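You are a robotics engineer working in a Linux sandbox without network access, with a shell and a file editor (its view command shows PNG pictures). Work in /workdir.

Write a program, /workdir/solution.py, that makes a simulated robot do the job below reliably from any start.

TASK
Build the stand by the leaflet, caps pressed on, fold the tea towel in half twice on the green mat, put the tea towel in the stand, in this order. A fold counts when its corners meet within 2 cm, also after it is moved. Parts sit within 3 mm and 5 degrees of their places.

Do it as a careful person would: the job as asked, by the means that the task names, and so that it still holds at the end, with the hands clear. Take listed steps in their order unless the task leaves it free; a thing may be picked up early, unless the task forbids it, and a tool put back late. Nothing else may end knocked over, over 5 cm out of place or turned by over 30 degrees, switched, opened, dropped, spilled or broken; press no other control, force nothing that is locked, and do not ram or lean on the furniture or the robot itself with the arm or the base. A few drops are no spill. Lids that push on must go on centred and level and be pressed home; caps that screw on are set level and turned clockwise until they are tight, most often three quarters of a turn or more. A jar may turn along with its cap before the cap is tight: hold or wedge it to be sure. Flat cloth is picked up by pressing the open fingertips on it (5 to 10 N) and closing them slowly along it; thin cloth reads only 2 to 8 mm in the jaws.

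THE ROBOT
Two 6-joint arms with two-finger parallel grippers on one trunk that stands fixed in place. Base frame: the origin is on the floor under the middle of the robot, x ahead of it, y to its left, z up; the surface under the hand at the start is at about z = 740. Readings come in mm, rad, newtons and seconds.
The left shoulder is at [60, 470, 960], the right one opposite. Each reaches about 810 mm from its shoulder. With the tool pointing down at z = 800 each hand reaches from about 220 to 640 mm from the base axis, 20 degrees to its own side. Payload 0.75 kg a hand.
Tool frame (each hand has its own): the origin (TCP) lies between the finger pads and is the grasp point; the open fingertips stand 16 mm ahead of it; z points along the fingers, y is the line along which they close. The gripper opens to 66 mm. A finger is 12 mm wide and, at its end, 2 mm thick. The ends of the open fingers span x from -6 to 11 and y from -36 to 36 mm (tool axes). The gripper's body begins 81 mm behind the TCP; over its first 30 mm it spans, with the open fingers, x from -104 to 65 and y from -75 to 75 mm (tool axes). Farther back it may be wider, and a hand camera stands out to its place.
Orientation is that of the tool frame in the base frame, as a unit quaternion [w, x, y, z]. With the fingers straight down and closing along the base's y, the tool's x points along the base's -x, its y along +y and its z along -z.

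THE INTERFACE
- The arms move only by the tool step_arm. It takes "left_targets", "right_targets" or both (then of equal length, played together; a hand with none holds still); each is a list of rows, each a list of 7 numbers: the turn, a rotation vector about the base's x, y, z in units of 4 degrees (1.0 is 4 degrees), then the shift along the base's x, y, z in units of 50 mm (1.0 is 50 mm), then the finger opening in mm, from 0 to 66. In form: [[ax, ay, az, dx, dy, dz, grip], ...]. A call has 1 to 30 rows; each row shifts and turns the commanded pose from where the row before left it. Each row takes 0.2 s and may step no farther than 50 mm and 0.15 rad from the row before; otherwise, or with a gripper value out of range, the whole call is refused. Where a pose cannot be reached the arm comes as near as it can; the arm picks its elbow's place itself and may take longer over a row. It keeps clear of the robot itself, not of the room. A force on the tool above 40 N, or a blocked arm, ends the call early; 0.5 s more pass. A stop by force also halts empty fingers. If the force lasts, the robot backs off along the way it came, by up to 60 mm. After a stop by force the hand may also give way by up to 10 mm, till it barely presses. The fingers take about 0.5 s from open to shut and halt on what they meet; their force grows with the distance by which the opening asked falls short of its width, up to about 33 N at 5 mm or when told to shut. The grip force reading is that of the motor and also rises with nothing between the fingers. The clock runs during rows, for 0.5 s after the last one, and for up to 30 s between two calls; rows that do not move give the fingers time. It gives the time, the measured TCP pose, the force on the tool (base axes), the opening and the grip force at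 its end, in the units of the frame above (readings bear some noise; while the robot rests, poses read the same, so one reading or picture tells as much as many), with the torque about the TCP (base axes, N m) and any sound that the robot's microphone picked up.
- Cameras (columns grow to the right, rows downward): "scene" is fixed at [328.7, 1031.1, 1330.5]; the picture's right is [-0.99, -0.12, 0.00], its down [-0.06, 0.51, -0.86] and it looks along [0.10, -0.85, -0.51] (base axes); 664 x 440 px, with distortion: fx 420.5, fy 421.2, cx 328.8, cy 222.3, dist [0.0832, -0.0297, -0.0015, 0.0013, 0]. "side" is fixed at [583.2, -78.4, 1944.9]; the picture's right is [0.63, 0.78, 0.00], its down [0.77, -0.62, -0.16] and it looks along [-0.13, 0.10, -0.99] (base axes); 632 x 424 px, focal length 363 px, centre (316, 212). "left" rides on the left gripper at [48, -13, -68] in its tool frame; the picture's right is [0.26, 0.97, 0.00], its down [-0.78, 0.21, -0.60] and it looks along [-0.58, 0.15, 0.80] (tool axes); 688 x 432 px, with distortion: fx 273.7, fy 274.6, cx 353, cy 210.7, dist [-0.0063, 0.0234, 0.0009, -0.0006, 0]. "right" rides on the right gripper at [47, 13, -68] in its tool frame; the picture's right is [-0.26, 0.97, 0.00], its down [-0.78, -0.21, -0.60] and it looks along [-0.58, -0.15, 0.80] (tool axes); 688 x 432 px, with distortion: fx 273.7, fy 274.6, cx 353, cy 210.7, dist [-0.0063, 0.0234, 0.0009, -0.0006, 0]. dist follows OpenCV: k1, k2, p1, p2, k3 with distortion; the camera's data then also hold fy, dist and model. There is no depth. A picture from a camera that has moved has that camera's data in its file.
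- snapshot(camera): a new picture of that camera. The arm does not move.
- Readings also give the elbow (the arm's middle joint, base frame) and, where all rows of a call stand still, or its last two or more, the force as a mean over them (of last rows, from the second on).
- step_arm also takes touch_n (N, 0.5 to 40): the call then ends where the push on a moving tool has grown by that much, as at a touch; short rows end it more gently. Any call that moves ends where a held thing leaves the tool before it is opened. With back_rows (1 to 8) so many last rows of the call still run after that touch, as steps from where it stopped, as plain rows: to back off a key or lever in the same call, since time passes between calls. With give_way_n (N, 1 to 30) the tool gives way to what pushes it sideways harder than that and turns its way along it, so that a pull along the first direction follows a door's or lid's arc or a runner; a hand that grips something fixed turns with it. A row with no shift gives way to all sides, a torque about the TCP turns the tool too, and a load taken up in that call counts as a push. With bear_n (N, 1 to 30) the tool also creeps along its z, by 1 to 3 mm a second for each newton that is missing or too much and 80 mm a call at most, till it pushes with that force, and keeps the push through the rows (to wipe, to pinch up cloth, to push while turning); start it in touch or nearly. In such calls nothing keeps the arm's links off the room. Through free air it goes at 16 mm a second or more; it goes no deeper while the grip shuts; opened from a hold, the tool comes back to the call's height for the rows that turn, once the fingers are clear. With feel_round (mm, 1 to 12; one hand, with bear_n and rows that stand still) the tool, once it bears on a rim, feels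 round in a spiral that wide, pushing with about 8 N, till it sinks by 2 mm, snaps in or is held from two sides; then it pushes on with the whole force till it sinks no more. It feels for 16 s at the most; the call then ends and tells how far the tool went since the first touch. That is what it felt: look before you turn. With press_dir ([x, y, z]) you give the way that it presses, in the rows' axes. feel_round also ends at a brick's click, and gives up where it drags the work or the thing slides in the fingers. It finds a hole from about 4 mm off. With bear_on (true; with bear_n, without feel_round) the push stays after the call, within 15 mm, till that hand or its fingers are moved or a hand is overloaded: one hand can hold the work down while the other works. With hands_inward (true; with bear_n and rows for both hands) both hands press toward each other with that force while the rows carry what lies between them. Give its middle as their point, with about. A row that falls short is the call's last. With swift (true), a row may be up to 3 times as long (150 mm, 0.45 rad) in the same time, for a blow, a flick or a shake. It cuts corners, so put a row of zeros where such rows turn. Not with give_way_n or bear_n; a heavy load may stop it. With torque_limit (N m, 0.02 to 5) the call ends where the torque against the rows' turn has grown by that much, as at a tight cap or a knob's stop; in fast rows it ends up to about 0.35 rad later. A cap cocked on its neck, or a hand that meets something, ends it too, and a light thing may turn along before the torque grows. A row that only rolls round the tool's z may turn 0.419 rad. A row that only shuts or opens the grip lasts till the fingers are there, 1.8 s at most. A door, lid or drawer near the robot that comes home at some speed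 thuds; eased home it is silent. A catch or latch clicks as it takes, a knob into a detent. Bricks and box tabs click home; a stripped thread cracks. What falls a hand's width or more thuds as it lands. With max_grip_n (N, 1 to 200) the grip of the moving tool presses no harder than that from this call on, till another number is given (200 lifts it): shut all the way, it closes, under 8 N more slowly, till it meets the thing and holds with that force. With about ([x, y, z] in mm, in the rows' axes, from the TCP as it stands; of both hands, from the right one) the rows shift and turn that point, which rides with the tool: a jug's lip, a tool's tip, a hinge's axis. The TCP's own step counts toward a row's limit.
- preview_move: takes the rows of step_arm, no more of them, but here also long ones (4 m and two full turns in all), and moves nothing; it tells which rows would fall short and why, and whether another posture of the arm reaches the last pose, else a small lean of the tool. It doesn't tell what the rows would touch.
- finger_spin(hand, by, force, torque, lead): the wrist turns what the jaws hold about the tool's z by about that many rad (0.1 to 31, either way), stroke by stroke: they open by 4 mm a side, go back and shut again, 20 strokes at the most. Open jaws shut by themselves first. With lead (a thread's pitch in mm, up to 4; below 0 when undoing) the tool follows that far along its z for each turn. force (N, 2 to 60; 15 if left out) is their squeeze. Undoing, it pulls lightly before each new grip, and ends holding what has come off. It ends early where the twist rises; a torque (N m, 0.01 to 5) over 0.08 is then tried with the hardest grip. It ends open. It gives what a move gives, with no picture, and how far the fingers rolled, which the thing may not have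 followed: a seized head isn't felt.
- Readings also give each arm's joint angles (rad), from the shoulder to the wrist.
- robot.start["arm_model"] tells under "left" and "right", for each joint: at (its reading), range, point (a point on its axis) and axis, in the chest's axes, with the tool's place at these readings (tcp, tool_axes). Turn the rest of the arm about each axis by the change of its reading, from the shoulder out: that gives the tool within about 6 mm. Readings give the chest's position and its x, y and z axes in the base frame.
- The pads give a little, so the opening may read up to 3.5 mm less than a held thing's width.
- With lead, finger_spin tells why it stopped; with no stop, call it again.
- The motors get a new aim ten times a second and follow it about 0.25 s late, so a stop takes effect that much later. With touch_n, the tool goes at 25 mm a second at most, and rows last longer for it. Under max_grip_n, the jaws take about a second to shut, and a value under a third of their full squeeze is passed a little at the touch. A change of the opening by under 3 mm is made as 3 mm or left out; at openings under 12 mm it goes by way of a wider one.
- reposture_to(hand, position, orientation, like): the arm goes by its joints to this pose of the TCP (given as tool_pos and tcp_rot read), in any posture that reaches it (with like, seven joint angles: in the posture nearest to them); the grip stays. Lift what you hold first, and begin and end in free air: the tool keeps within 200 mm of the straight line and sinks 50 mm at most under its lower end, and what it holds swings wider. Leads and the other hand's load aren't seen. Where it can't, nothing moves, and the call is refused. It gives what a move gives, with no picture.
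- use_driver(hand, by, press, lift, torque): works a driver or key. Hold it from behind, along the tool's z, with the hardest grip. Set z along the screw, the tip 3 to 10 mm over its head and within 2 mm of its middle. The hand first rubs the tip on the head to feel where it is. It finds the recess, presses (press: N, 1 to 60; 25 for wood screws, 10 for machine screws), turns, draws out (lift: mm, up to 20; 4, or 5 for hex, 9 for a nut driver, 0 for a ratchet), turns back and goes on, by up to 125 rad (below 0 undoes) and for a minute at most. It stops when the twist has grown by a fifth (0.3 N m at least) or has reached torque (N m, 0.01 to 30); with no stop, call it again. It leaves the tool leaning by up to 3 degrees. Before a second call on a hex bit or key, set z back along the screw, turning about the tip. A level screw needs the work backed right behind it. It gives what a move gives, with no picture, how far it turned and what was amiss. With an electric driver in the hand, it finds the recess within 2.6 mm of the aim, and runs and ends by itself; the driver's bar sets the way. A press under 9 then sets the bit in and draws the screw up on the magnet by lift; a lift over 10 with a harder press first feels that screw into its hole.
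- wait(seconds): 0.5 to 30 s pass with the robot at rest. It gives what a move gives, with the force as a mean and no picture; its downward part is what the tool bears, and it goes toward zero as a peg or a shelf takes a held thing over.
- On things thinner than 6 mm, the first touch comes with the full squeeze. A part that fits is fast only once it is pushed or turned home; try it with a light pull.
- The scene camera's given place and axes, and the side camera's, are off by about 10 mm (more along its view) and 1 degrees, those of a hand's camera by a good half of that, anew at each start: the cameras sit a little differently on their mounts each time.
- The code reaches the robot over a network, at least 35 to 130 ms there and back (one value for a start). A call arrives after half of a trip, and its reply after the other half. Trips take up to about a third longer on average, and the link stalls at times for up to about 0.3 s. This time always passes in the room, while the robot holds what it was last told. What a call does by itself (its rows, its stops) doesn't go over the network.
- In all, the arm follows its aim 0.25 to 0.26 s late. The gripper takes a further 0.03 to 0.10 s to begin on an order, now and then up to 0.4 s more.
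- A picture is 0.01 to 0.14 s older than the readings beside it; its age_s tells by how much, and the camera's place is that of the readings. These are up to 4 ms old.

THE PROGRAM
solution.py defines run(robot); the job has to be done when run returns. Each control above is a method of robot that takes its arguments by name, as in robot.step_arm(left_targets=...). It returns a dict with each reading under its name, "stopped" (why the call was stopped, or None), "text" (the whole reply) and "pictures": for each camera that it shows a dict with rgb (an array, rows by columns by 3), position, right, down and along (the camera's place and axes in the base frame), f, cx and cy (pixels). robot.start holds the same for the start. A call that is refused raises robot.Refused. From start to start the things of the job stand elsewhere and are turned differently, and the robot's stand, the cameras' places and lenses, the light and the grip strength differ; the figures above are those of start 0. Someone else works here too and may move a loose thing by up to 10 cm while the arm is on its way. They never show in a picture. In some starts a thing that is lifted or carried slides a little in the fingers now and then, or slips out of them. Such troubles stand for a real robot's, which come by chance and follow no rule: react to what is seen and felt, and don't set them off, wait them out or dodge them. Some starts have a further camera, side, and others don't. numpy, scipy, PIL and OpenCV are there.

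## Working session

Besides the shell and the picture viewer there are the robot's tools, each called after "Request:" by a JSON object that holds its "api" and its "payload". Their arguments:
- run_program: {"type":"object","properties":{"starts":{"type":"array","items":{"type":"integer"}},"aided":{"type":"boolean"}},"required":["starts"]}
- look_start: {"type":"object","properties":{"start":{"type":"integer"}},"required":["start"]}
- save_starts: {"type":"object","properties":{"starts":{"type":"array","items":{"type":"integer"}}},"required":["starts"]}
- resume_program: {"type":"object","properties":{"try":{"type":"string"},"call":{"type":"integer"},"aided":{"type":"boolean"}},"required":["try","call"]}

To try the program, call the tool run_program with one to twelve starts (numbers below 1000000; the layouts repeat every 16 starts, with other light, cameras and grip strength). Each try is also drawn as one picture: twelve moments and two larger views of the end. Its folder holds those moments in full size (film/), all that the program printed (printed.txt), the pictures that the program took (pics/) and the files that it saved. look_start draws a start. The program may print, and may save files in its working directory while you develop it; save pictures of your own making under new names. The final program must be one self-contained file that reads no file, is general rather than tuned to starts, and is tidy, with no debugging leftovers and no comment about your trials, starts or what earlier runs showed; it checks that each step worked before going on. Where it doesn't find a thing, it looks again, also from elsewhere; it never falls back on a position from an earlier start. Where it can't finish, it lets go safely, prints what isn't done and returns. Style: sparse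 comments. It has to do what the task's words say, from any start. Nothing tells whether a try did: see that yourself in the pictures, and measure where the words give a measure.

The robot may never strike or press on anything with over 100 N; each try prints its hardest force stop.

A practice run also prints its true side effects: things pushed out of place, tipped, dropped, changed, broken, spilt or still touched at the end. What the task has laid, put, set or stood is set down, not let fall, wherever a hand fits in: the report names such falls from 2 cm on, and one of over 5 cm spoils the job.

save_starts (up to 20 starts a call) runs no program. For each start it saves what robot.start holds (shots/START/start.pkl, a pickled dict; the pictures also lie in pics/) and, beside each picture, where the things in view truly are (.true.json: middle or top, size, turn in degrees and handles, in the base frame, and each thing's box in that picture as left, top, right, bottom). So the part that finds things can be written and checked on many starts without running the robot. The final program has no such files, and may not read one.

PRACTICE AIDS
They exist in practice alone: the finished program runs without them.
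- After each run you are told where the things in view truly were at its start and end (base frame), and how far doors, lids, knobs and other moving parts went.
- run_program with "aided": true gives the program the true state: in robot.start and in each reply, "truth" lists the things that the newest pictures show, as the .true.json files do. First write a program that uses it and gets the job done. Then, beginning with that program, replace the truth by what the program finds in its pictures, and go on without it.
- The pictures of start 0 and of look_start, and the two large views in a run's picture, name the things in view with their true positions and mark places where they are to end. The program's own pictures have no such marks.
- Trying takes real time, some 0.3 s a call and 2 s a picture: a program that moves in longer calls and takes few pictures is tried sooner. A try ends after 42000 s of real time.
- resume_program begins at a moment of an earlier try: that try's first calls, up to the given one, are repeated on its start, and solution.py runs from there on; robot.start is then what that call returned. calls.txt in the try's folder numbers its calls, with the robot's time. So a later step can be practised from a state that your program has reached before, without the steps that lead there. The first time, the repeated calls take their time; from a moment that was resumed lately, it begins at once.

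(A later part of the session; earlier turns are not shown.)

```bash
cd /workdir && python3 - <<'E'
exec(open('dev/ed.py').read())
f='src/g_build.py'
sub(f,
 ("""    def measure_cap(self, arm, spot):
""", """    def measure_cap(self, arm, spot, least=0.8):
        \"\"\"The pose of the cap near spot, and how well it fits.\"\"\"
"""),
 ("""                if overlap > 0.8:
                    return pose
""", """                if overlap > least:
                    return pose, overlap
"""),
 ("            pose = self.measure_cap(arm, spot)\n", "            pose, _ = self.measure_cap(arm, spot)\n"),
 ("self.measure_cap(arm, self.pass_cap()))", "self.measure_cap(arm, self.pass_cap())[0])"),
 ("""        if not self.troubled or self.cap_on(seat) is None:
            self.set_cap(seat)
        if self.cap_on(seat) is None:
            raise Trouble('a cap did not stay on its dowel')
""", """        if not (self.troubled and self.cap_sits(seat)):
            self.set_cap(seat)
            if not self.cap_sits(seat):
                raise Trouble('a cap did not stay on its dowel')
"""),
)
between(f, "    def cap_on(", "    def add_cap(", '''    def cap_sits(self, seat):
        """Whether there is a cap on that seat's dowel. A cocked one is squeezed upright, across the way that it was held."""
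        arm, place = self.right, apply(self.stand, seat)
        try:
            pose, overlap = self.measure_cap(arm, place, 0.6)
        except Trouble:
            return False
        say('CAPPED', pose[:3, 3] - place, overlap)  #dev
        if norm(pose[:3, 3] - place) > 18:
            return False
        if overlap < 0.8 and self.snaps == len(self.capped):
            self.grasp(arm, tool_pose(place + TIP * UP, arm.natural_heading(place) + np.pi / 2), 50)
            self.let_go(arm)
        return True

''')
E
cd dev; ./lg.sh "INSIDE|CLOSED|SCOOP3" 127_start16[1234] 127_start173| cut -c1-150; python3 t60.py jogged,steered,stowed,tidy 127 | sed 's/  */ /g'; S=0.52 COLS=4 python3 t77.py 127_start{163,173,161,169}:stow,stowed; cp ../view/a.png ../view/b.png; S=0.52 COLS=4 python3 t68.py 127_start{163,173,161,169}:stowed:0,1; python3 -c "
import cv2,numpy as np
cv2.imwrite('../view/a.png',np.vstack([cv2.imread('../view/b.png'),cv2.imread('../view/a.png')]))"
```

```text
== 127_start161
   STOP stopped in row 3 (right hand): it sank and bears again, or is held from two sides; the commanded pose is now the measured one []
   STOP stopped in row 9 (left hand): the held thing left the tool; the commanded pose is now the measured one []
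CLOSED [ 409.17 -287.55  741.  ] 43.03 0.78 moved [ 4.71 -8.96]
SCOOP3 [ 1.7   0.7  -0.6  11.2   1.75 -3.35 -1.19]
INSIDE [13.97 -2.2 ] 79.25 0.7 [125.27  47.91 -71.22  85.23]
INSIDE [ 5.89 -8.1 ] 89.25 0.79 [106.8   60.58 -93.18  63.21]
== 127_start162
   STOP stopped in row 3 (right hand): it sank and bears again, or is held from two sides; the commanded pose is now the measured one []
   STOP stopped in row 3 (right hand): it sank and bears again, or is held from two sides; the commanded pose is now the measured one []
CLOSED [ 480.3  -266.27  741.  ] 38.0 0.69 moved [ 0.11 26.54]
SCOOP3 [ 3.6   0.7  -0.8  16.3  -0.1  -1.25  0.09]
INSIDE [21.72  5.31] 81.43 0.68 [131.04  59.62 -66.73  89.44]
INSIDE [ 4.47 -7.74] 87.43 0.66 [107.51  57.7  -92.29  66.68]
== 127_start163
   STOP stopped in row 3 (right hand): it sank and bears again, or is held from two sides; the commanded pose is now the measured one []
   STOP stopped in row 3 (right hand): it sank and bears again, or is held from two sides; the commanded pose is now the measured one []
   STOP stopped in row 13 (right hand): the held thing left the tool; the commanded pose is now the measured one []
   STOP stopped in row 9 (left hand): the held thing left the tool; the commanded pose is now the measured one []
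CLOSED [ 361.4  -129.12  741.  ] 30.5 0.63 moved [-19.72  36.16]
SCOOP3 [ 4.8   0.3  -2.2  12.4   0.19 -2.73 -1.04]
INSIDE [15.76  4.87] 79.15 0.71 [127.15  54.8  -69.28  92.45]
INSIDE [  4.76 -13.76] 93.15 0.72 [100.77  61.63 -98.93  50.64]
== 127_start164
   STOP stopped in row 9 (left hand): the held thing left the tool; the commanded pose is now the measured one []
CLOSED [ 407.6  -129.57  741.  ] 38.0 0.88 moved [-4.04 29.33]
SCOOP3 [ 4.3   3.    1.5  15.3   4.96 -3.1  -0.27]
INSIDE [21.96  1.46] 81.8 0.67 [130.92  56.47 -67.03  85.01]
INSIDE [ 4.66 -9.71] 87.8 0.67 [107.28  56.39 -92.58  64.08]
== 127_start173
   STOP stopped in row 5 (left hand): the held thing left the tool; the commanded pose is now the measured one []
   STOP stopped in row 3 (right hand): it sank and bears again, or is held from two sides; the commanded pose is now the measured one []
   STOP stopped in row 9 (left hand): the held thing left the tool; the commanded pose is now the measured one []
CLOSED [ 412.72 -172.26  741.  ] 38.0 0.55 moved [ 2.63 -2.37]
   STOP stopped in row 24 (right hand): the held thing left the tool; the commanded pose is now the measured one []
SCOOP3 [ 1.5  -1.1  -1.3  15.6  -0.16 -2.46 -0.46]
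INSIDE [19.99  0.61] 73.79 0.73 [135.55  39.91 -56.49  95.74]
INSIDE [  6.5  -15.81] 91.79 0.7 [104.26  57.27 -95.64  51.03]
127_start161 op 2.9 | jogged x -1 -10 -1 y -3 9 3 z 2 5 11 w 15 | steered x 3 -13 0 y -6 -4 -1 z 2 4 10 w 16 | stowed x 12 -4 4 y -6 -14 -5 z 2 3 7 w 18 | tidy x 12 -3 4 y -5 -15 -8 z 2 3 7 w 18
127_start162 op 4.1 | jogged x -6 0 -1 y 0 -5 -7 z 2 6 8 w 11 | steered x -4 3 5 y -5 -4 -7 z 2 6 8 w 12 | stowed x 3 8 19 y -9 -6 -9 z -3 -2 -1 w 21 | tidy x 5 10 21 y -11 -7 -8 z 2 6 10 w 25
127_start163 op 4.4 | jogged x -1 4 13 y 3 -1 -3 z 2 4 9 w 17 | steered x -5 1 9 y -2 -4 -6 z 1 4 6 w 15 | stowed x -20 -17 -8 y -11 -22 -18 z -40 -39 -33 w 48 | tidy x -12 -6 1 y -48 -59 -54 z -12 -9 -3 w 60
127_start164 op 3.2 | jogged x -12 -2 -10 y -3 12 8 z 2 3 9 w 18 | steered x -8 -10 -14 y -10 7 0 z 2 3 9 w 17 | stowed x 2 -10 -7 y -17 1 -7 z 2 3 9 w 22 | tidy x 4 -10 -5 y -17 -1 -7 z 2 3 10 w 21
127_start165 op - 
127_start166 op 3.1 | jogged x -4 -4 -1 y -8 16 13 z 2 6 12 w 24 | steered x 4 -16 -8 y -8 7 6 z 2 5 12 w 25 | stowed x 19 -8 -2 y -3 0 2 z 2 4 10 w 27 | tidy x 19 -8 -3 y 2 -2 1 z 2 4 9 w 27
127_start167 op - 
127_start168 op 3.5 | jogged x -10 -3 -3 y -3 -1 -7 z 2 4 10 w 13 | steered x -2 -1 5 y -10 -3 -7 z 2 4 11 w 14 | stowed x 7 2 9 y -10 -3 -1 z -2 1 4 w 12 | tidy x 11 4 11 y -9 -4 0 z 2 4 10 w 15
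127_start169 op 3.0 | jogged x -5 -7 -1 y -5 8 4 z 2 10 10 w 15 | steered x 1 -11 -4 y -8 -2 -3 z 2 8 10 w 15 | stowed x 14 -3 -2 y -5 -8 -7 z 2 7 8 w 18 | tidy x 15 -1 -1 y -3 -8 -7 z 2 7 8 w 18
127_start170 op - 
127_start172 op 4.2 | jogged x -7 -4 -6 y -1 15 -6 z 2 7 16 w 23 | steered x -4 -12 1 y -6 8 -9 z 2 6 17 w 24 | stowed x 8 -10 12 y -14 -7 -11 z 2 7 15 w 24 | tidy x 10 -9 12 y -13 -9 -9 z 2 7 15 w 22
127_start173 op 3.9 | jogged x 3 5 7 y -7 -2 -2 z 2 4 6 w 9 | steered x 8 8 9 y -4 0 -1 z 2 4 5 w 10 | stowed x 2 8 9 y -2 -14 -19 z -5 -22 -21 w 30 | tidy x 4 16 18 y -11 -32 -37 z 2 5 6 w 42
```

View /workdir/view/a.png

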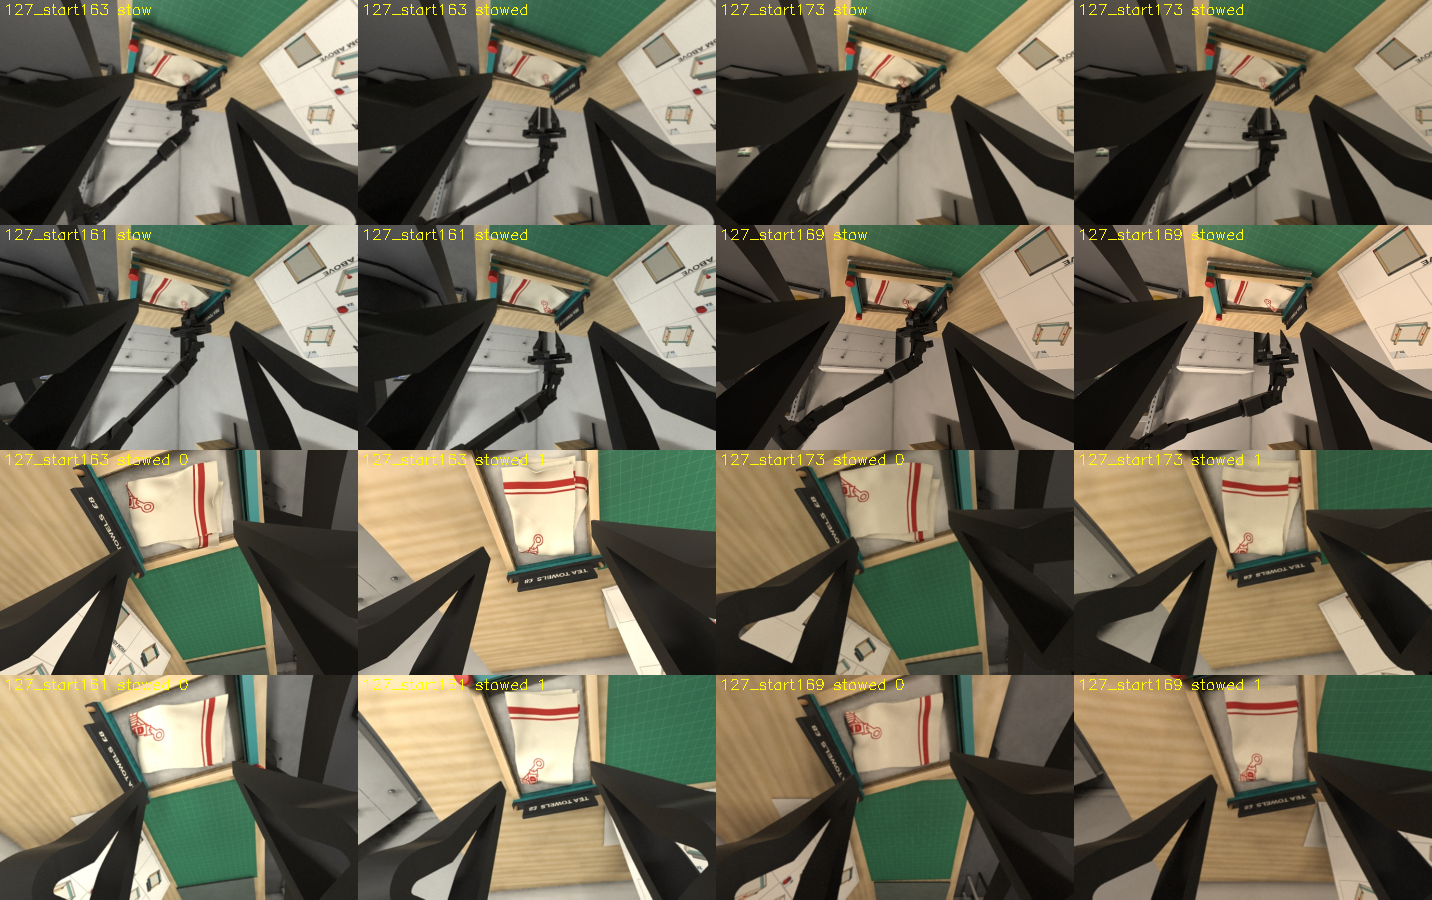

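```bash
cd /workdir && wc -l src/*.py && cat src/h_towel.py
```

```text
   116 src/a_geom.py
   314 src/b_arm.py
   220 src/c_shot.py
   129 src/d_fit.py
   347 src/e_find.py
   128 src/f_hand.py
   471 src/g_build.py
   437 src/h_towel.py
    43 src/i_run.py
  2205 total


# ---------------------------------------------------------------- the towel

P = dict(aside=12, ahead=18, roll=15, outside=6, taut=7, scoop2=64, hem2=51, reach=275, low=9, across2=8, roll2=0,  #dev
         lanes=((0, -100, 10), (-20, -85, 7), (20, -85, 7)), force2=10, twist=12, bite=21, rub={2: 2.0, 4: 3.5}, stop=4, switch=28, ups=(6, 9, 11), aim2=7,  #dev
         lay=((120, 238, 35, 0), (65, 208, 30, 0), (0, 183, 22, 0), (-75, 158, 12, 0), (-141, 140, 5, 0)), release=(1, 3, 0),  #dev
         stops=((-15, 110, 90, 0), (-25, 20, 90, 0.18), (-15, -55, 85, 0.55), (35, -80, 65, 0.82), (78, -72, 42, 1), (82, -56, 8, 1)))  #dev
PINCH = 48.0
STAND_BOX = [list(itertools.product(np.linspace(-146, 146, 9), (-116, 116), (-12, 0)))]
BUILT_BOX = [list(itertools.product(np.linspace(-146, 146, 9), (-116, 116), (-12, WOOD_TOP)))]
HALF_WIDTH = 68.0


def over(arm, point, heading, pitch=0.0, roll=0.0):
    """The fingertips at point, the hand leaning as far as its reach asks for."""
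    point = np.asarray(point, float)
    pose = frame(point, spin(toward(heading) * roll)) @ tip_pose(np.zeros(3), heading, pitch)
    return leaned(arm, pose, point, 0.12)


def tips(arm):
    return apply(arm.pose, TIP * UP)


class Folder(Builder):
    """Folds the towel and lays it in the stand."""

    def cloth(self, shots):
        box = BUILT_BOX if self.built else STAND_BOX
        return ClothView([shot.without(box, self.stand) for shot in shots], self.mat)

    def look_over_mat(self):
        shots = []
        for arm in self.arms:
            spots = [np.array([x, self.mat[1, 3] + arm.side * 160, CLOTH]) for x in (310, 460, 600)]
            shots += [self.look(arm, spot, 0, 340, 12, 8, 'towel') for spot in spots]
            self.rest(arm)
        return self.cloth(shots)

    def lane(self):
        """The y at which the open towel lies on the mat, clear of the stand."""
        return max(self.mat[1, 3] + np.clip(-self.mat[1, 3], -15, 15), apply(self.stand, STAND_BOX[0])[:, 1].max() + 225)

    def square_towel(self, ahead):
        """Slides the open towel until it lies square, so far ahead of the mat's middle; returns its pose."""
        for attempt in range(3):
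            towel, share = self.look_over_mat().whole(TOWEL)
            home = frame([self.mat[0, 3] + ahead, self.lane(), CLOTH])
            say('TOWEL', towel[:3, 3], float(deg(bearing(towel[:, 0]))), float(share), 'home', home[:3, 3]); peek(self, 'towel')  #dev
            if share < 0.4:
                raise Trouble('the towel does not lie open')
            spots = {arm: np.array([np.clip((home - towel)[0, 3], -60, 45), arm.side * 145, 0]) for arm in self.arms}
            if attempt == 2 or max(norm(apply(home, spot) - apply(towel, spot)) for spot in spots.values()) < 16:
                return towel
            self.slide([towel, shifted(towel, max(22 - self.gap_to_base(towel), 0) * self.stand[:3, 1]), home], spots)

    def gap_to_base(self, towel):
        return apply(inverse(self.stand) @ towel, [[x, -TOWEL[1], 0] for x in (-TOWEL[0], TOWEL[0])])[:, 1].min() - 113

    def hold_down(self, arm, pose, force):
        self.travel(arm, raised(pose, 70), raised(pose, 21), height=CLOTH + 80)
        self.move(arm, pose, speed=30)
        self.move_together({arm: [pose] * 3}, speed=0, push={arm: -force * UP})

    def clear_base(self):
        """Parks the price board. A towel that reaches onto the base may cling to it, and is held down meanwhile."""
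        self.survey_stand()
        towel = self.free_towel()
        if self.gap_to_base(towel) < 5:
            spot = apply(towel, [10, 60, 0])
            self.hold_down(self.left, over(self.left, spot, self.left.natural_heading(spot), rad(10)), 12)
        self.park_board()
        peek(self, 'parked')  #dev
        self.move(self.left, raised(self.left.pose, 15), speed=60)
        self.free_hands()

    def free_towel(self):
        """Frees the far corners; returns the towel's pose."""
        for _ in range(3):
            view = self.look_over_mat()
            towel, _ = view.whole(TOWEL)
            peek(self, 'towel')  #dev
            if not any(self.free_corner(arm, view, towel) for arm in self.arms):
                return towel
        raise Trouble('a corner of the towel is caught')

    def free_corner(self, arm, view, towel):
        """Pulls the far corner on the arm's side out from under the leaflet or the tray; returns whether it had to."""
        corner = towel @ frame([TOWEL[0], arm.side * TOWEL[1], 0])
        beyond, beside = view.covered(corner, arm.side)
        say('   covered', arm.side, beyond, beside)  #dev
        if beside < 22:
            return False
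        if beyond > beside:
            self.pry(arm, corner @ frame([-30, -arm.side * 20, 0]))
        x, way = (-60, [-40, 0, 0]) if beyond > beside else (70, [0, -arm.side * 75, 0])
        self.slide([towel, towel, towel @ frame(way)], {hand: np.array([x, hand.side * 160, 0]) for hand in self.arms}, 6)
        return True

    def pry(self, arm, spot):
        """Spreads the fingers: one draws the cloth at spot back along its x, the other keeps what is beyond from following."""
        point, out, widths = spot[:3, 3], spot[:3, 0], np.linspace(12, OPEN, 15)
        upright = tip_pose(np.zeros(3), handy(arm, point, bearing(spot[:, 1])))
        pose = leaned(arm, frame(point, spin(-rad(12) * spot[:3, 1])) @ upright, point, 0.2)
        apart, push = pose[:3, 1] * np.sign(pose[:3, 1] @ out), {arm: -6 * UP}
        poses = [shifted(pose, width / 2 * apart - max(width - 34, 0) * out) for width in widths]
        self.travel(arm, shifted(poses[0], -100 * pose[:3, 2]), raised(poses[0], 14), opening=widths[0])
        self.settle(arm, within=2)
        self.move(arm, poses[0], speed=30)
        self.move_together({arm: poses[:1] * 2}, speed=0, push=push)
        say('PRY', tips(arm) - apply(arm.goal, TIP * UP), float(deg(np.arccos(-pose[2, 2])))); self.shoot(arm, 'pry')  #dev
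        self.move_together({arm: poses[1:]}, speed=0, grips={arm: OPEN}, push=push)
        say('PRY', tips(arm) - apply(arm.goal, TIP * UP)); self.shoot(arm, 'pry')  #dev
        self.move(arm, shifted(arm.pose, -20 * pose[:3, 2]), shifted(poses[-1], -100 * pose[:3, 2]), speed=80)
        self.rest(arm)

    def pinch_corner(self, arm, towel):
        """Pinches up the far corner on the arm's side; returns the hand's pitch and how far the corner is ahead of it."""
        guess = towel @ frame([TOWEL[0], arm.side * TOWEL[1], 0])
        for distance, reach in ((210, 40), (280, 70)):
            shot = self.look(arm, apply(guess, [-25, -arm.side * 25, 0]), 0, distance, 13, 12, 'corner')
            corner, share = self.cloth([shot]).corner(guess, arm.side, (50, 50), reach)
            say('CORNER', arm.name, corner[:3, 3], float(deg(bearing(corner[:, 0]))), float(share))  #dev
            if share > 0.6:
                break
        if share < 0.4:
            raise Trouble('a corner of the towel is not where it was')
        heading, inward = bearing(corner[:, 0]), -arm.side * corner[:3, 1]
        end = apply(corner, [-P['ahead'], 0, 0]) + (P['aside'] + PINCH) * inward
        pitch, ahead = least_pitch(arm, end - 8 * corner[:3, 0], heading), (corner[:3, 3] - end) @ towel[:3, 0]
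        end -= 10 * pitch * corner[:3, 0]
        start = end - (PINCH / 2 - 1) * inward
        self.travel(arm, tip_pose(start + 70 * UP, heading, pitch), tip_pose(start + 9 * UP, heading, pitch), opening=PINCH)
        self.settle(arm, within=2)
        self.move(arm, tip_pose(start - 6 * UP, heading, pitch), speed=30)
        self.move_together({arm: [tip_pose(end - 6 * UP, heading, pitch)]}, speed=12, pressing=True, grips={arm: 0})
        self.jaws(arm, 0, 2)
        say('PINCH', arm.name, float(deg(pitch)), arm.opening, arm.force, (arm.pose - arm.goal)[:3, 3])  #dev
        self.move(arm, tip_pose(end + 14 * UP, heading, pitch), speed=60)
        if arm.opening < 1:
            raise Trouble(f'the {arm.name} hand missed the towel')
        return pitch, ahead

    def fold_lengthwise(self):
        """Lifts the towel by its far corners, lays half of it toward the robot and the other half back over it."""
        towel = self.square_towel(-42)
        holds = {arm: self.pinch_corner(arm, towel) for arm in self.arms}
        span, length = norm((self.left.goal - self.right.goal)[:2, 3]), 2 * TOWEL[0] - P['ahead']
        edge = frame([np.clip(460, *self.mat[0, 3] + [-5, 25]), self.lane() - 10, CLOTH])

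        def both(*stops):
            """Each stop: where the held edge is, from where it is to end, its height and the added pitch and roll."""
            return {arm: [over(arm, apply(edge, [x - ahead, arm.side * span / 2, height]), bearing(edge[:, 0]),
                               min(pitch + rad(lean), rad(38)), arm.side * rad(roll)) for x, height, lean, roll in stops]
                    for arm, (pitch, ahead) in holds.items()}

        lift = both((135, length, 35, 0))
        self.move_together({arm: [shifted(arm.goal, [-40, 0, 120])] + lift[arm] for arm in self.arms}, speed=120)
        for _ in range(8):
            span += 8
            self.move_together(both((135, length, 35, 0)))
            reached = (tips(self.left) - tips(self.right))[1]
            if span - reached > 4:
                break
        span = reached
        say('span', span, self.left.opening, self.right.opening); peek(self, 'hang')  #dev
        self.move_together(both(*P['lay']), speed=80)
        edge = shifted(edge, [-8, 10, 0])
        stops = (-125, 105, 10, 0), (-90, 75, 25, 0), (-40, 44, 35, 0)
        corners, seen = apply(edge, [[0, TOWEL[1], 0], [0, -TOWEL[1], 0]]), [False, False]
        for look in range(4):
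            self.move_together(both(*stops), speed=80)
            for k, arm in enumerate(self.arms):
                corner, share = self.cloth([self.shoot(arm, 'edge')]).corner(frame(corners[k], edge[:3, :3]), arm.side, (16, 30), 14 if seen[k] else 40, 6)
                seen[k] |= share > 0.45
                corners[k] = corner[:3, 3] if share > 0.45 else corners[k] + (0 if seen[k] else 6) * edge[:3, 0]
            c = peek(self, 'edge'); say('FAR edge', corners[:, :2].ravel(), seen, *([] if c is None else ['lower', (corners - c[[0, 1]])[:, :2].ravel()]))  #dev
            edge = frame(corners.mean(0), rz(bearing(corners[0] - corners[1]) - np.pi / 2))
            if look and all(seen):
                break
            stops = (-10, 28, 28, 0),
        self.strip = edge @ frame([-HALF_WIDTH, 0, 0])
        edge = edge @ frame(P['release'])
        self.move_together(both((0, 24, 5, P['roll']), (1, 8, 0, P['roll'] / 2)), speed=60)
        self.move_together(both((1, -2, 0, 0)), speed=30)
        span += 64
        self.move_together(both((1, -2, 0, 0)), speed=20, pressing=True, grips=dict.fromkeys(self.arms, PINCH))
        say('released', edge[:2, 3], float(deg(bearing(edge[:, 0]))), *[(arm.pose - arm.goal)[:3, 3] for arm in self.arms])  #dev
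        self.move_together({arm: [raised(arm.pose, 15), leaned(arm, raised(arm.goal, 130))] for arm in self.arms}, speed=80)
        peek(self, 'laid1')  #dev
        for arm in self.arms: self.look(arm, apply(edge, [-10, arm.side * 185, 0]), -0.3 * arm.side, 140, 14, 8, 'near1')  #dev
        self.free_hands()

    def slide(self, stops, spots, force=4.0):
        """Presses the fingertips on spots of the towel, {arm: spot}, and takes it, taut, through three level poses."""
        start, between, end = stops

        def poses(height, stretch, *places):
            return {arm: [over(arm, apply(place, spot + [0, arm.side * stretch, height]), 0) for place in places]
                    for arm, spot in spots.items()}

        for arm in spots:
            self.travel(arm, *poses(45, 0, start)[arm], *poses(14, 0, start)[arm], opening=0)
        self.move_together(poses(2, 0, start), speed=30)
        self.move_together(poses(2, P['taut'], start, *[blend(between, end, share) for share in np.linspace(0, 1, 5)]),
                           speed=50, push=dict.fromkeys(spots, -force * UP))
        say('   slide', *[tips(arm) - apply(end, spot) for arm, spot in spots.items()], float(norm(tips(self.left) - tips(self.right))))  #dev
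        for arm in spots:
            arm.goal = arm.pose
        self.move_together({arm: [raised(arm.pose, 15), leaned(arm, raised(arm.pose, 70))] for arm in spots}, speed=80)
        for arm in spots:
            arm.grip = OPEN
            self.rest(arm)

    def measure_end(self, arm, guess, half=HALF_WIDTH):
        """The end of the folded towel near guess, with x pointing out of it, and half its width."""
        for _ in range(2):
            spot = apply(guess, [-15, 0, 0])
            view = self.cloth([self.look(arm, spot, arm.natural_heading(spot), 280, 14, 12, 'end')])
            found = [view.corner(guess @ frame([0, side * half, 0]), side, (45, 45), 45, 18) for side in (1, -1)]
            (first, second), share = (corner[:3, 3] for corner, _ in found), min(share for _, share in found)
            say('END', arm.name, first, second, float(norm(first - second)), float(deg(bearing(first - second))) - 90, float(share)); peek(self, 'end')  #dev
            if share > 0.5 and abs(norm(first - second) / 2 - half) < 12:
                return frame((first + second) / 2, rz(bearing(first - second) - np.pi / 2)), norm(first - second) / 2
            guess = frame((first + second) / 2, guess[:3, :3])
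        raise Trouble('an end of the towel is not where it was')

    def scoop(self, arm, edge):
        """Gathers both layers at an edge, whose x points into the cloth; returns whether the jaws hold them.

        One finger pins them while the other pushes them up into a ridge; the jaws shut on that just off the mat.
        """
        opening, half_shut = P['scoop2'], P['switch']
        inward, pin = edge[:3, 0], apply(edge, [opening - P['outside'], 0, 0])
        heading = handy(arm, pin, bearing(edge[:, 1]))
        pitch, push = max(least_pitch(arm, spot, heading) for spot in (pin, edge[:3, 3])), {arm: -P['force2'] * UP}
        poses = [frame(pin, spin(np.cross(inward, UP) * rad(3.2 - 2.4 * width / opening))) @ tip_pose(-width / 2 * inward, heading, pitch)
                 for width in np.linspace(opening, half_shut, 14)]
        self.travel(arm, raised(poses[0], 50), raised(poses[0], 14), opening=opening)
        self.settle(arm, within=2)
        self.move(arm, poses[0], speed=30)
        self.move_together({arm: poses[:1] * 3}, speed=0, push=push)
        say('PRESSED', tips(arm) - apply(arm.goal, TIP * UP), 'tilt', float(deg(arm.pose[2, 1]) * np.sign(arm.pose[:3, 1] @ inward)))  #dev
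        self.move_together({arm: poses[1:]}, speed=0, grips={arm: half_shut}, push=push)
        for height in P['ups']:
            # The ridge's top can wedge at the upper end of the pads.
            self.move_together({arm: [tip_pose(pin - 9 * inward + height * UP, heading, pitch)] * 4}, speed=0, grips={arm: 18})
            self.move_together({arm: [shifted(arm.goal, step * inward) for step in np.linspace(1.5, 9, 6)]}, speed=0, grips={arm: 0})
            width = self.jaws(arm, 0, 2)
            say('SCOOP', float(height), np.r_[arm.opening, arm.force, tips(arm) - apply(arm.goal, TIP * UP)]); peek(self, 'scooped')  #dev
            if width < 6:
                break
        self.move(arm, raised(arm.goal, 10), speed=60)
        if 2.2 < arm.opening < 8:
            return True
        self.move_together({arm: [raised(pose, 8) for pose in poses[::-1]]}, speed=0, grips={arm: opening})
        return False

    def fold_across(self):
        """The right hand lays the right end on the left one, which the left hand watches."""
        arm, hem = self.right, P['hem2']
        near, half = self.measure_end(arm, self.strip @ frame([0, -TOWEL[1], 0], rz(-np.pi / 2)))
        near = near @ HALF_TURN
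        if not any(self.scoop(arm, near @ frame([deeper, -P['across2'], 0])) for deeper in (0, 5, 10)):
            raise Trouble('the right hand missed the towel')
        far = near @ frame([P['reach'], 0, 0])

        def path(*stops):
            """Each stop: where the held end is from the far one, its height and the hand's roll."""
            return [over(arm, apply(far, [x - hem, -P['aim2'], height]), bearing(far[:, 0]) - np.pi / 2, 0, rad(roll))
                    for x, height, roll in stops]

        self.move(arm, *path((-225, 60, 0), (-265, 110, 0), (-235, 120, 0), (-180, 140, 0), (-130, 120, 10)), speed=80)
        far, half = self.measure_end(self.left, far)
        with contextlib.suppress(Trouble):
            self.even_out(far @ frame([0, -half, 0], rz(-np.pi / 2)), 2)
            far, half = self.measure_end(self.left, far)
        say('FAR', apply(inverse(near), far[:3, 3]), float(deg(bearing(far[:, 0]) - bearing(near[:, 0]))), arm.opening)  #dev
        watch(self, self.left, apply(far, [-25, -10, 15]), bearing(-far[:, 0]) + 0.2, 250, 45)  #dev
        roll, low = P['roll2'], P['low']
        self.move(arm, *path((-60, 80, 0), (-25, 45, roll), (-6, 24, roll), (0, 14, roll)), speed=60)
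        self.settle(arm, within=2, tries=3)
        peek(self, 'low')  #dev
        self.move(arm, *path((0, low, roll)), speed=30)
        rise = OPEN / 2 * abs(arm.goal[2, 1])
        self.move_together({arm: [raised(arm.goal, rise)]}, speed=4, grips={arm: OPEN})
        self.jaws(arm, OPEN, 2)
        peek(self, 'opened')  #dev
        self.move(arm, shifted(arm.pose, -15 * arm.pose[:3, 2]), leaned(arm, shifted(arm.goal, -70 * arm.goal[:3, 2])), speed=60)
        peek(self, 'left')  #dev
        self.folded = far @ frame([-FOLDED[1], 0, 0], rz(-np.pi / 2))

    def smooth(self):
        """The right hand holds the fold down while the left one strokes the hem flat."""
        far = self.folded @ frame([0, FOLDED[1], 0], ACROSS)
        heading = bearing(far[:, 0])
        self.watcher = None  #dev
        pin = over(self.right, apply(far, [-162, 0, 5.7]), heading - np.pi / 2, 0, rad(30))
        self.right.grip = 8
        self.hold_down(self.right, pin, 8)
        for y, start, height in P['lanes']:
            poses = [tip_pose(apply(far, [x, y, z]), heading + np.pi, rad(35))
                     for x, z in ((-20, 60), (start, 55), (start, height + 4), (start + 15, height), (-8, height), (-8, 55))]
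            self.move(self.left, *poses[:3])
            self.settle(self.left, within=2, tries=3)
            self.move(self.left, *poses[3:5], speed=40)
            say('STROKE', tips(self.left) - apply(self.left.goal, TIP * UP), tips(self.right) - apply(self.right.goal, TIP * UP))  #dev
            self.move(self.left, poses[5])
            peek(self, 'combed')  #dev
        self.move(self.left, shifted(self.left.goal, [0, 80, 60]))
        self.move(self.right, raised(self.right.pose, 15), raised(pin, 66), speed=60)
        watch(self, self.left, apply(far, [-25, -10, 15]), bearing(-far[:, 0]) + 0.2, 250, 45); peek(self, 'done'); self.watcher = None  #dev
        self.rest(self.right)

    def match_corners(self):
        self.even_out(self.folded @ frame([*FOLDED, 0]), 4)
        watch(self, self.left, apply(self.folded, [40, 85, 5]), -np.pi / 2 + 0.2, 180, 50); peek(self, 'jogged'); self.watcher = None  #dev
        self.rest(self.left)

    def even_out(self, corner, layers):
        """Brings the top layer up to the end of those under it, at the far corner of the left end."""
        arm, axes, spare = self.left, corner[:3, :3], 2 * (layers - 2)
        for attempt in range(4):
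            view = self.cloth([self.look(arm, apply(corner, [-15, -10, 0]), 0, 230, 16, 4, 'open')])
            corner, share = view.corner(corner, 1, (50, 30), 40)
            corner = frame(corner[:3, 3], axes)
            end, short = view.shortfall(corner)
            say('OPEN', layers, corner[:2, 3], float(share), 'short', float(short)); peek(self, f'jog{layers}')  #dev
            if share < 0.35 or short > 40:
                raise Trouble('the layers of the towel do not lie on each other')
            if short < 4 + spare or attempt == 3:
                break
            self.jog(arm, corner @ frame([-18, end, 0]), short, spare, P['rub'][layers])

    def jog(self, arm, end, travel, spare, thickness):
        """One finger stands on the mat as a stop beyond the end, along its y, and the other rubs the top layer toward it."""
        stop, heading, push = apply(end, [0, P['stop'], -1]), bearing(end[:, 0]), {arm: -8 * UP}
        widths = np.linspace(travel + 19, 16 + spare, 9)
        for pitch in rad(np.arange(0, 36, 2.5)):
            poses = [frame(stop, spin(-end[:3, 0] * thickness / (width + 2))) @ tip_pose(-width / 2 * end[:3, 1], heading, pitch)
                     for width in widths]
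            if arm.margin(poses[0]) > 0.08:
                break
        self.travel(arm, raised(poses[0], 50), raised(poses[0], 18), opening=widths[0])
        self.settle(arm, within=1.5)
        self.move(arm, poses[0], speed=30)
        self.move_together({arm: poses[:1] * 3}, speed=0, push=push)
        self.move_together({arm: poses[1:] + poses[-1:]}, speed=0, grips={arm: widths[-1]}, push=push)
        say('JOG', tips(arm) - apply(arm.goal, TIP * UP), float(deg(pitch)), arm.opening); self.shoot(arm, 'jog')  #dev
        self.move_together({arm: [raised(arm.pose, 15), raised(arm.pose, 60)]}, speed=40, grips={arm: 40})

    def find_folded(self):
        """Brings the folded towel's pose up to date: x points to its open side and y to its open end."""
        shots = [self.look(self.right, self.folded[:3, 3] + [x, 0, 0], 0.3, 340, 12, 8, 'folded') for x in (-70, 70)]
        pose, share = self.cloth(shots).whole(FOLDED)
        say('FOLDED', pose[:3, 3], float(deg(bearing(pose[:, 0]))), float(share), 'moved', (inverse(self.folded) @ pose)[:2, 3])  #dev
        if share < 0.4:
            raise Trouble('the folded towel was not found')
        self.folded = pose if pose[:3, 0] @ self.folded[:3, 0] > 0 else pose @ HALF_TURN

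    def steer(self, arm, end):
        """Presses the open fingertips on the folded towel and takes it to another level pose."""
        start, spot = self.folded, [-20, -35, 4]
        turn = wrap(bearing(end[:, 0]) - bearing(start[:, 0]))
        heading = arm.natural_heading(apply(start, spot)) - 0.2
        stops = [(apply(blend(start, end, share), spot), heading + 1.12 * share * turn) for share in np.linspace(0, 1, 5)]
        pitch = max(rad(10), *(least_pitch(arm, *stop) for stop in stops))
        poses, push = [tip_pose(*stop, pitch) for stop in stops], {arm: -P['twist'] * UP}
        self.travel(arm, raised(poses[0], 70), raised(poses[0], 16), opening=OPEN)
        self.move(arm, poses[0], speed=30)
        self.move_together({arm: poses[:1] * 2}, speed=0, push=push)
        self.folded = end
        self.move_together({arm: poses[1:]}, speed=60, push=push)
        for _ in range(2):
            short = at_height((poses[-1] - arm.pose)[:3, 3], 0)
            say('   steer', short)  #dev
            if 3 < norm(short) < 25:
                self.move_together({arm: [shifted(arm.goal, 0.8 * short)]}, speed=30, push=push)
        arm.goal = arm.pose
        self.move(arm, raised(arm.pose, 15), leaned(arm, raised(arm.pose, 120)), speed=80)

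    def take_closed_corner(self, arm):
        """Sweeps the corner where both folds meet together from its two sides."""
        corner = self.folded @ frame([*-FOLDED, 0]) @ HALF_TURN
        shot = self.look(arm, apply(corner, [-25, -25, 0]), bearing(corner[:, 0]) + 0.8, 230, 13, 12, 'closed')
        corner, share = self.cloth([shot]).corner(corner, 1, (90, 70), 40, 18)
        say('CLOSED', corner[:3, 3], float(deg(bearing(-corner[:, 0]))), float(share), 'moved', apply(inverse(self.folded), corner[:3, 3])[:2] + FOLDED)  #dev
        if share < 0.35:
            raise Trouble('the closed corner of the towel is not where it was')
        corner = corner @ frame(axes=rz(np.pi / 4))
        pose, push = tip_pose(apply(corner, [-P['bite'], 0, 0]), bearing(corner[:, 0])), {arm: -8 * UP}
        self.travel(arm, raised(pose, 50), raised(pose, 18), opening=OPEN)
        self.settle(arm, within=1.5)
        self.move(arm, raised(pose, 2), speed=30)
        self.move_together({arm: [pose] * 3}, speed=0, push=push)
        self.move_together({arm: [pose] * 27}, speed=0, grips={arm: 0}, push=push)
        self.jaws(arm, 0, 2)
        say('SCOOP3', np.r_[arm.opening, arm.force, tips(arm) - apply(arm.goal, TIP * UP)]); peek(self, 'stow')  #dev
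        self.move(arm, raised(pose, 15), speed=60)
        if arm.opening < 1:
            raise Trouble(f'the {arm.name} hand missed the towel')
        self.move(arm, shifted(pose, 11 * corner[:3, 0] + 80 * UP), speed=60)

    def stow(self):
        """Draws the towel by its closed corner over the left wall and round into the far right corner of the stand."""
        self.measure_stand()
        arm, ahead = self.right, bearing(self.stand[:, 0])
        way = np.pi / 2 + 0.7 * max(ahead, 0)
        self.find_folded()
        self.steer(arm, frame(at_height(apply(self.stand, [-5, DOWEL_Y, 0]) + 190 * toward(way), CLOTH), rz(way - rad(55))))
        peek(self, 'steered')  #dev
        self.take_closed_corner(arm)
        first = heading_of(arm.goal)
        turn = wrap(ahead - np.pi / 4 - first)
        watch(self, self.left, apply(self.stand, [-10, 130, 20]), -1.2, 400, 45)  #dev
        self.move(arm, *[tip_pose(apply(self.stand, stop), first + share * turn, rad(5)) for *stop, share in P['stops']], speed=60)
        peek(self, 'stow')  #dev
        self.move_together({arm: [raised(arm.goal, 1)] * 8}, speed=0, grips={arm: 50})
        self.move(arm, raised(arm.goal, 110), speed=80)
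        peek(self, 'stowed'); self.watcher = None; self.rest(self.left)  #dev

    def tidy(self):
        """Slides the towel in the stand until its open side is clear of the wall."""
        arm, place = self.right, self.stand @ frame([4, -10, 1], ACROSS)
        for attempt in range(3):
            shots = [self.look(arm, self.stand[:3, 3], bearing(self.stand[:, 0]) + turn, 330, 16, 8, 'stowed') for turn in (1.3, -0.2)]
            self.folded, share = find_towel_in(self.stand, shots)
            corners = apply(inverse(self.stand) @ self.folded, [[FOLDED[0], side * FOLDED[1], 0] for side in (-1, 1)])
            say('INSIDE', (inverse(self.stand) @ self.folded)[:2, 3], float(deg(bearing((inverse(self.stand) @ self.folded)[:, 0]))), float(share), corners[:, :2].ravel()); peek(self, 'tidy')  #dev
            if share < 0.3:
                raise Trouble('the towel does not lie in the stand')
            if (np.abs(corners[:, :2]) < [112, 69 + 8 * attempt]).all():
                self.rest(arm)
                return
            self.steer(arm, place)
        raise Trouble('the towel does not lie clear of the walls')
```

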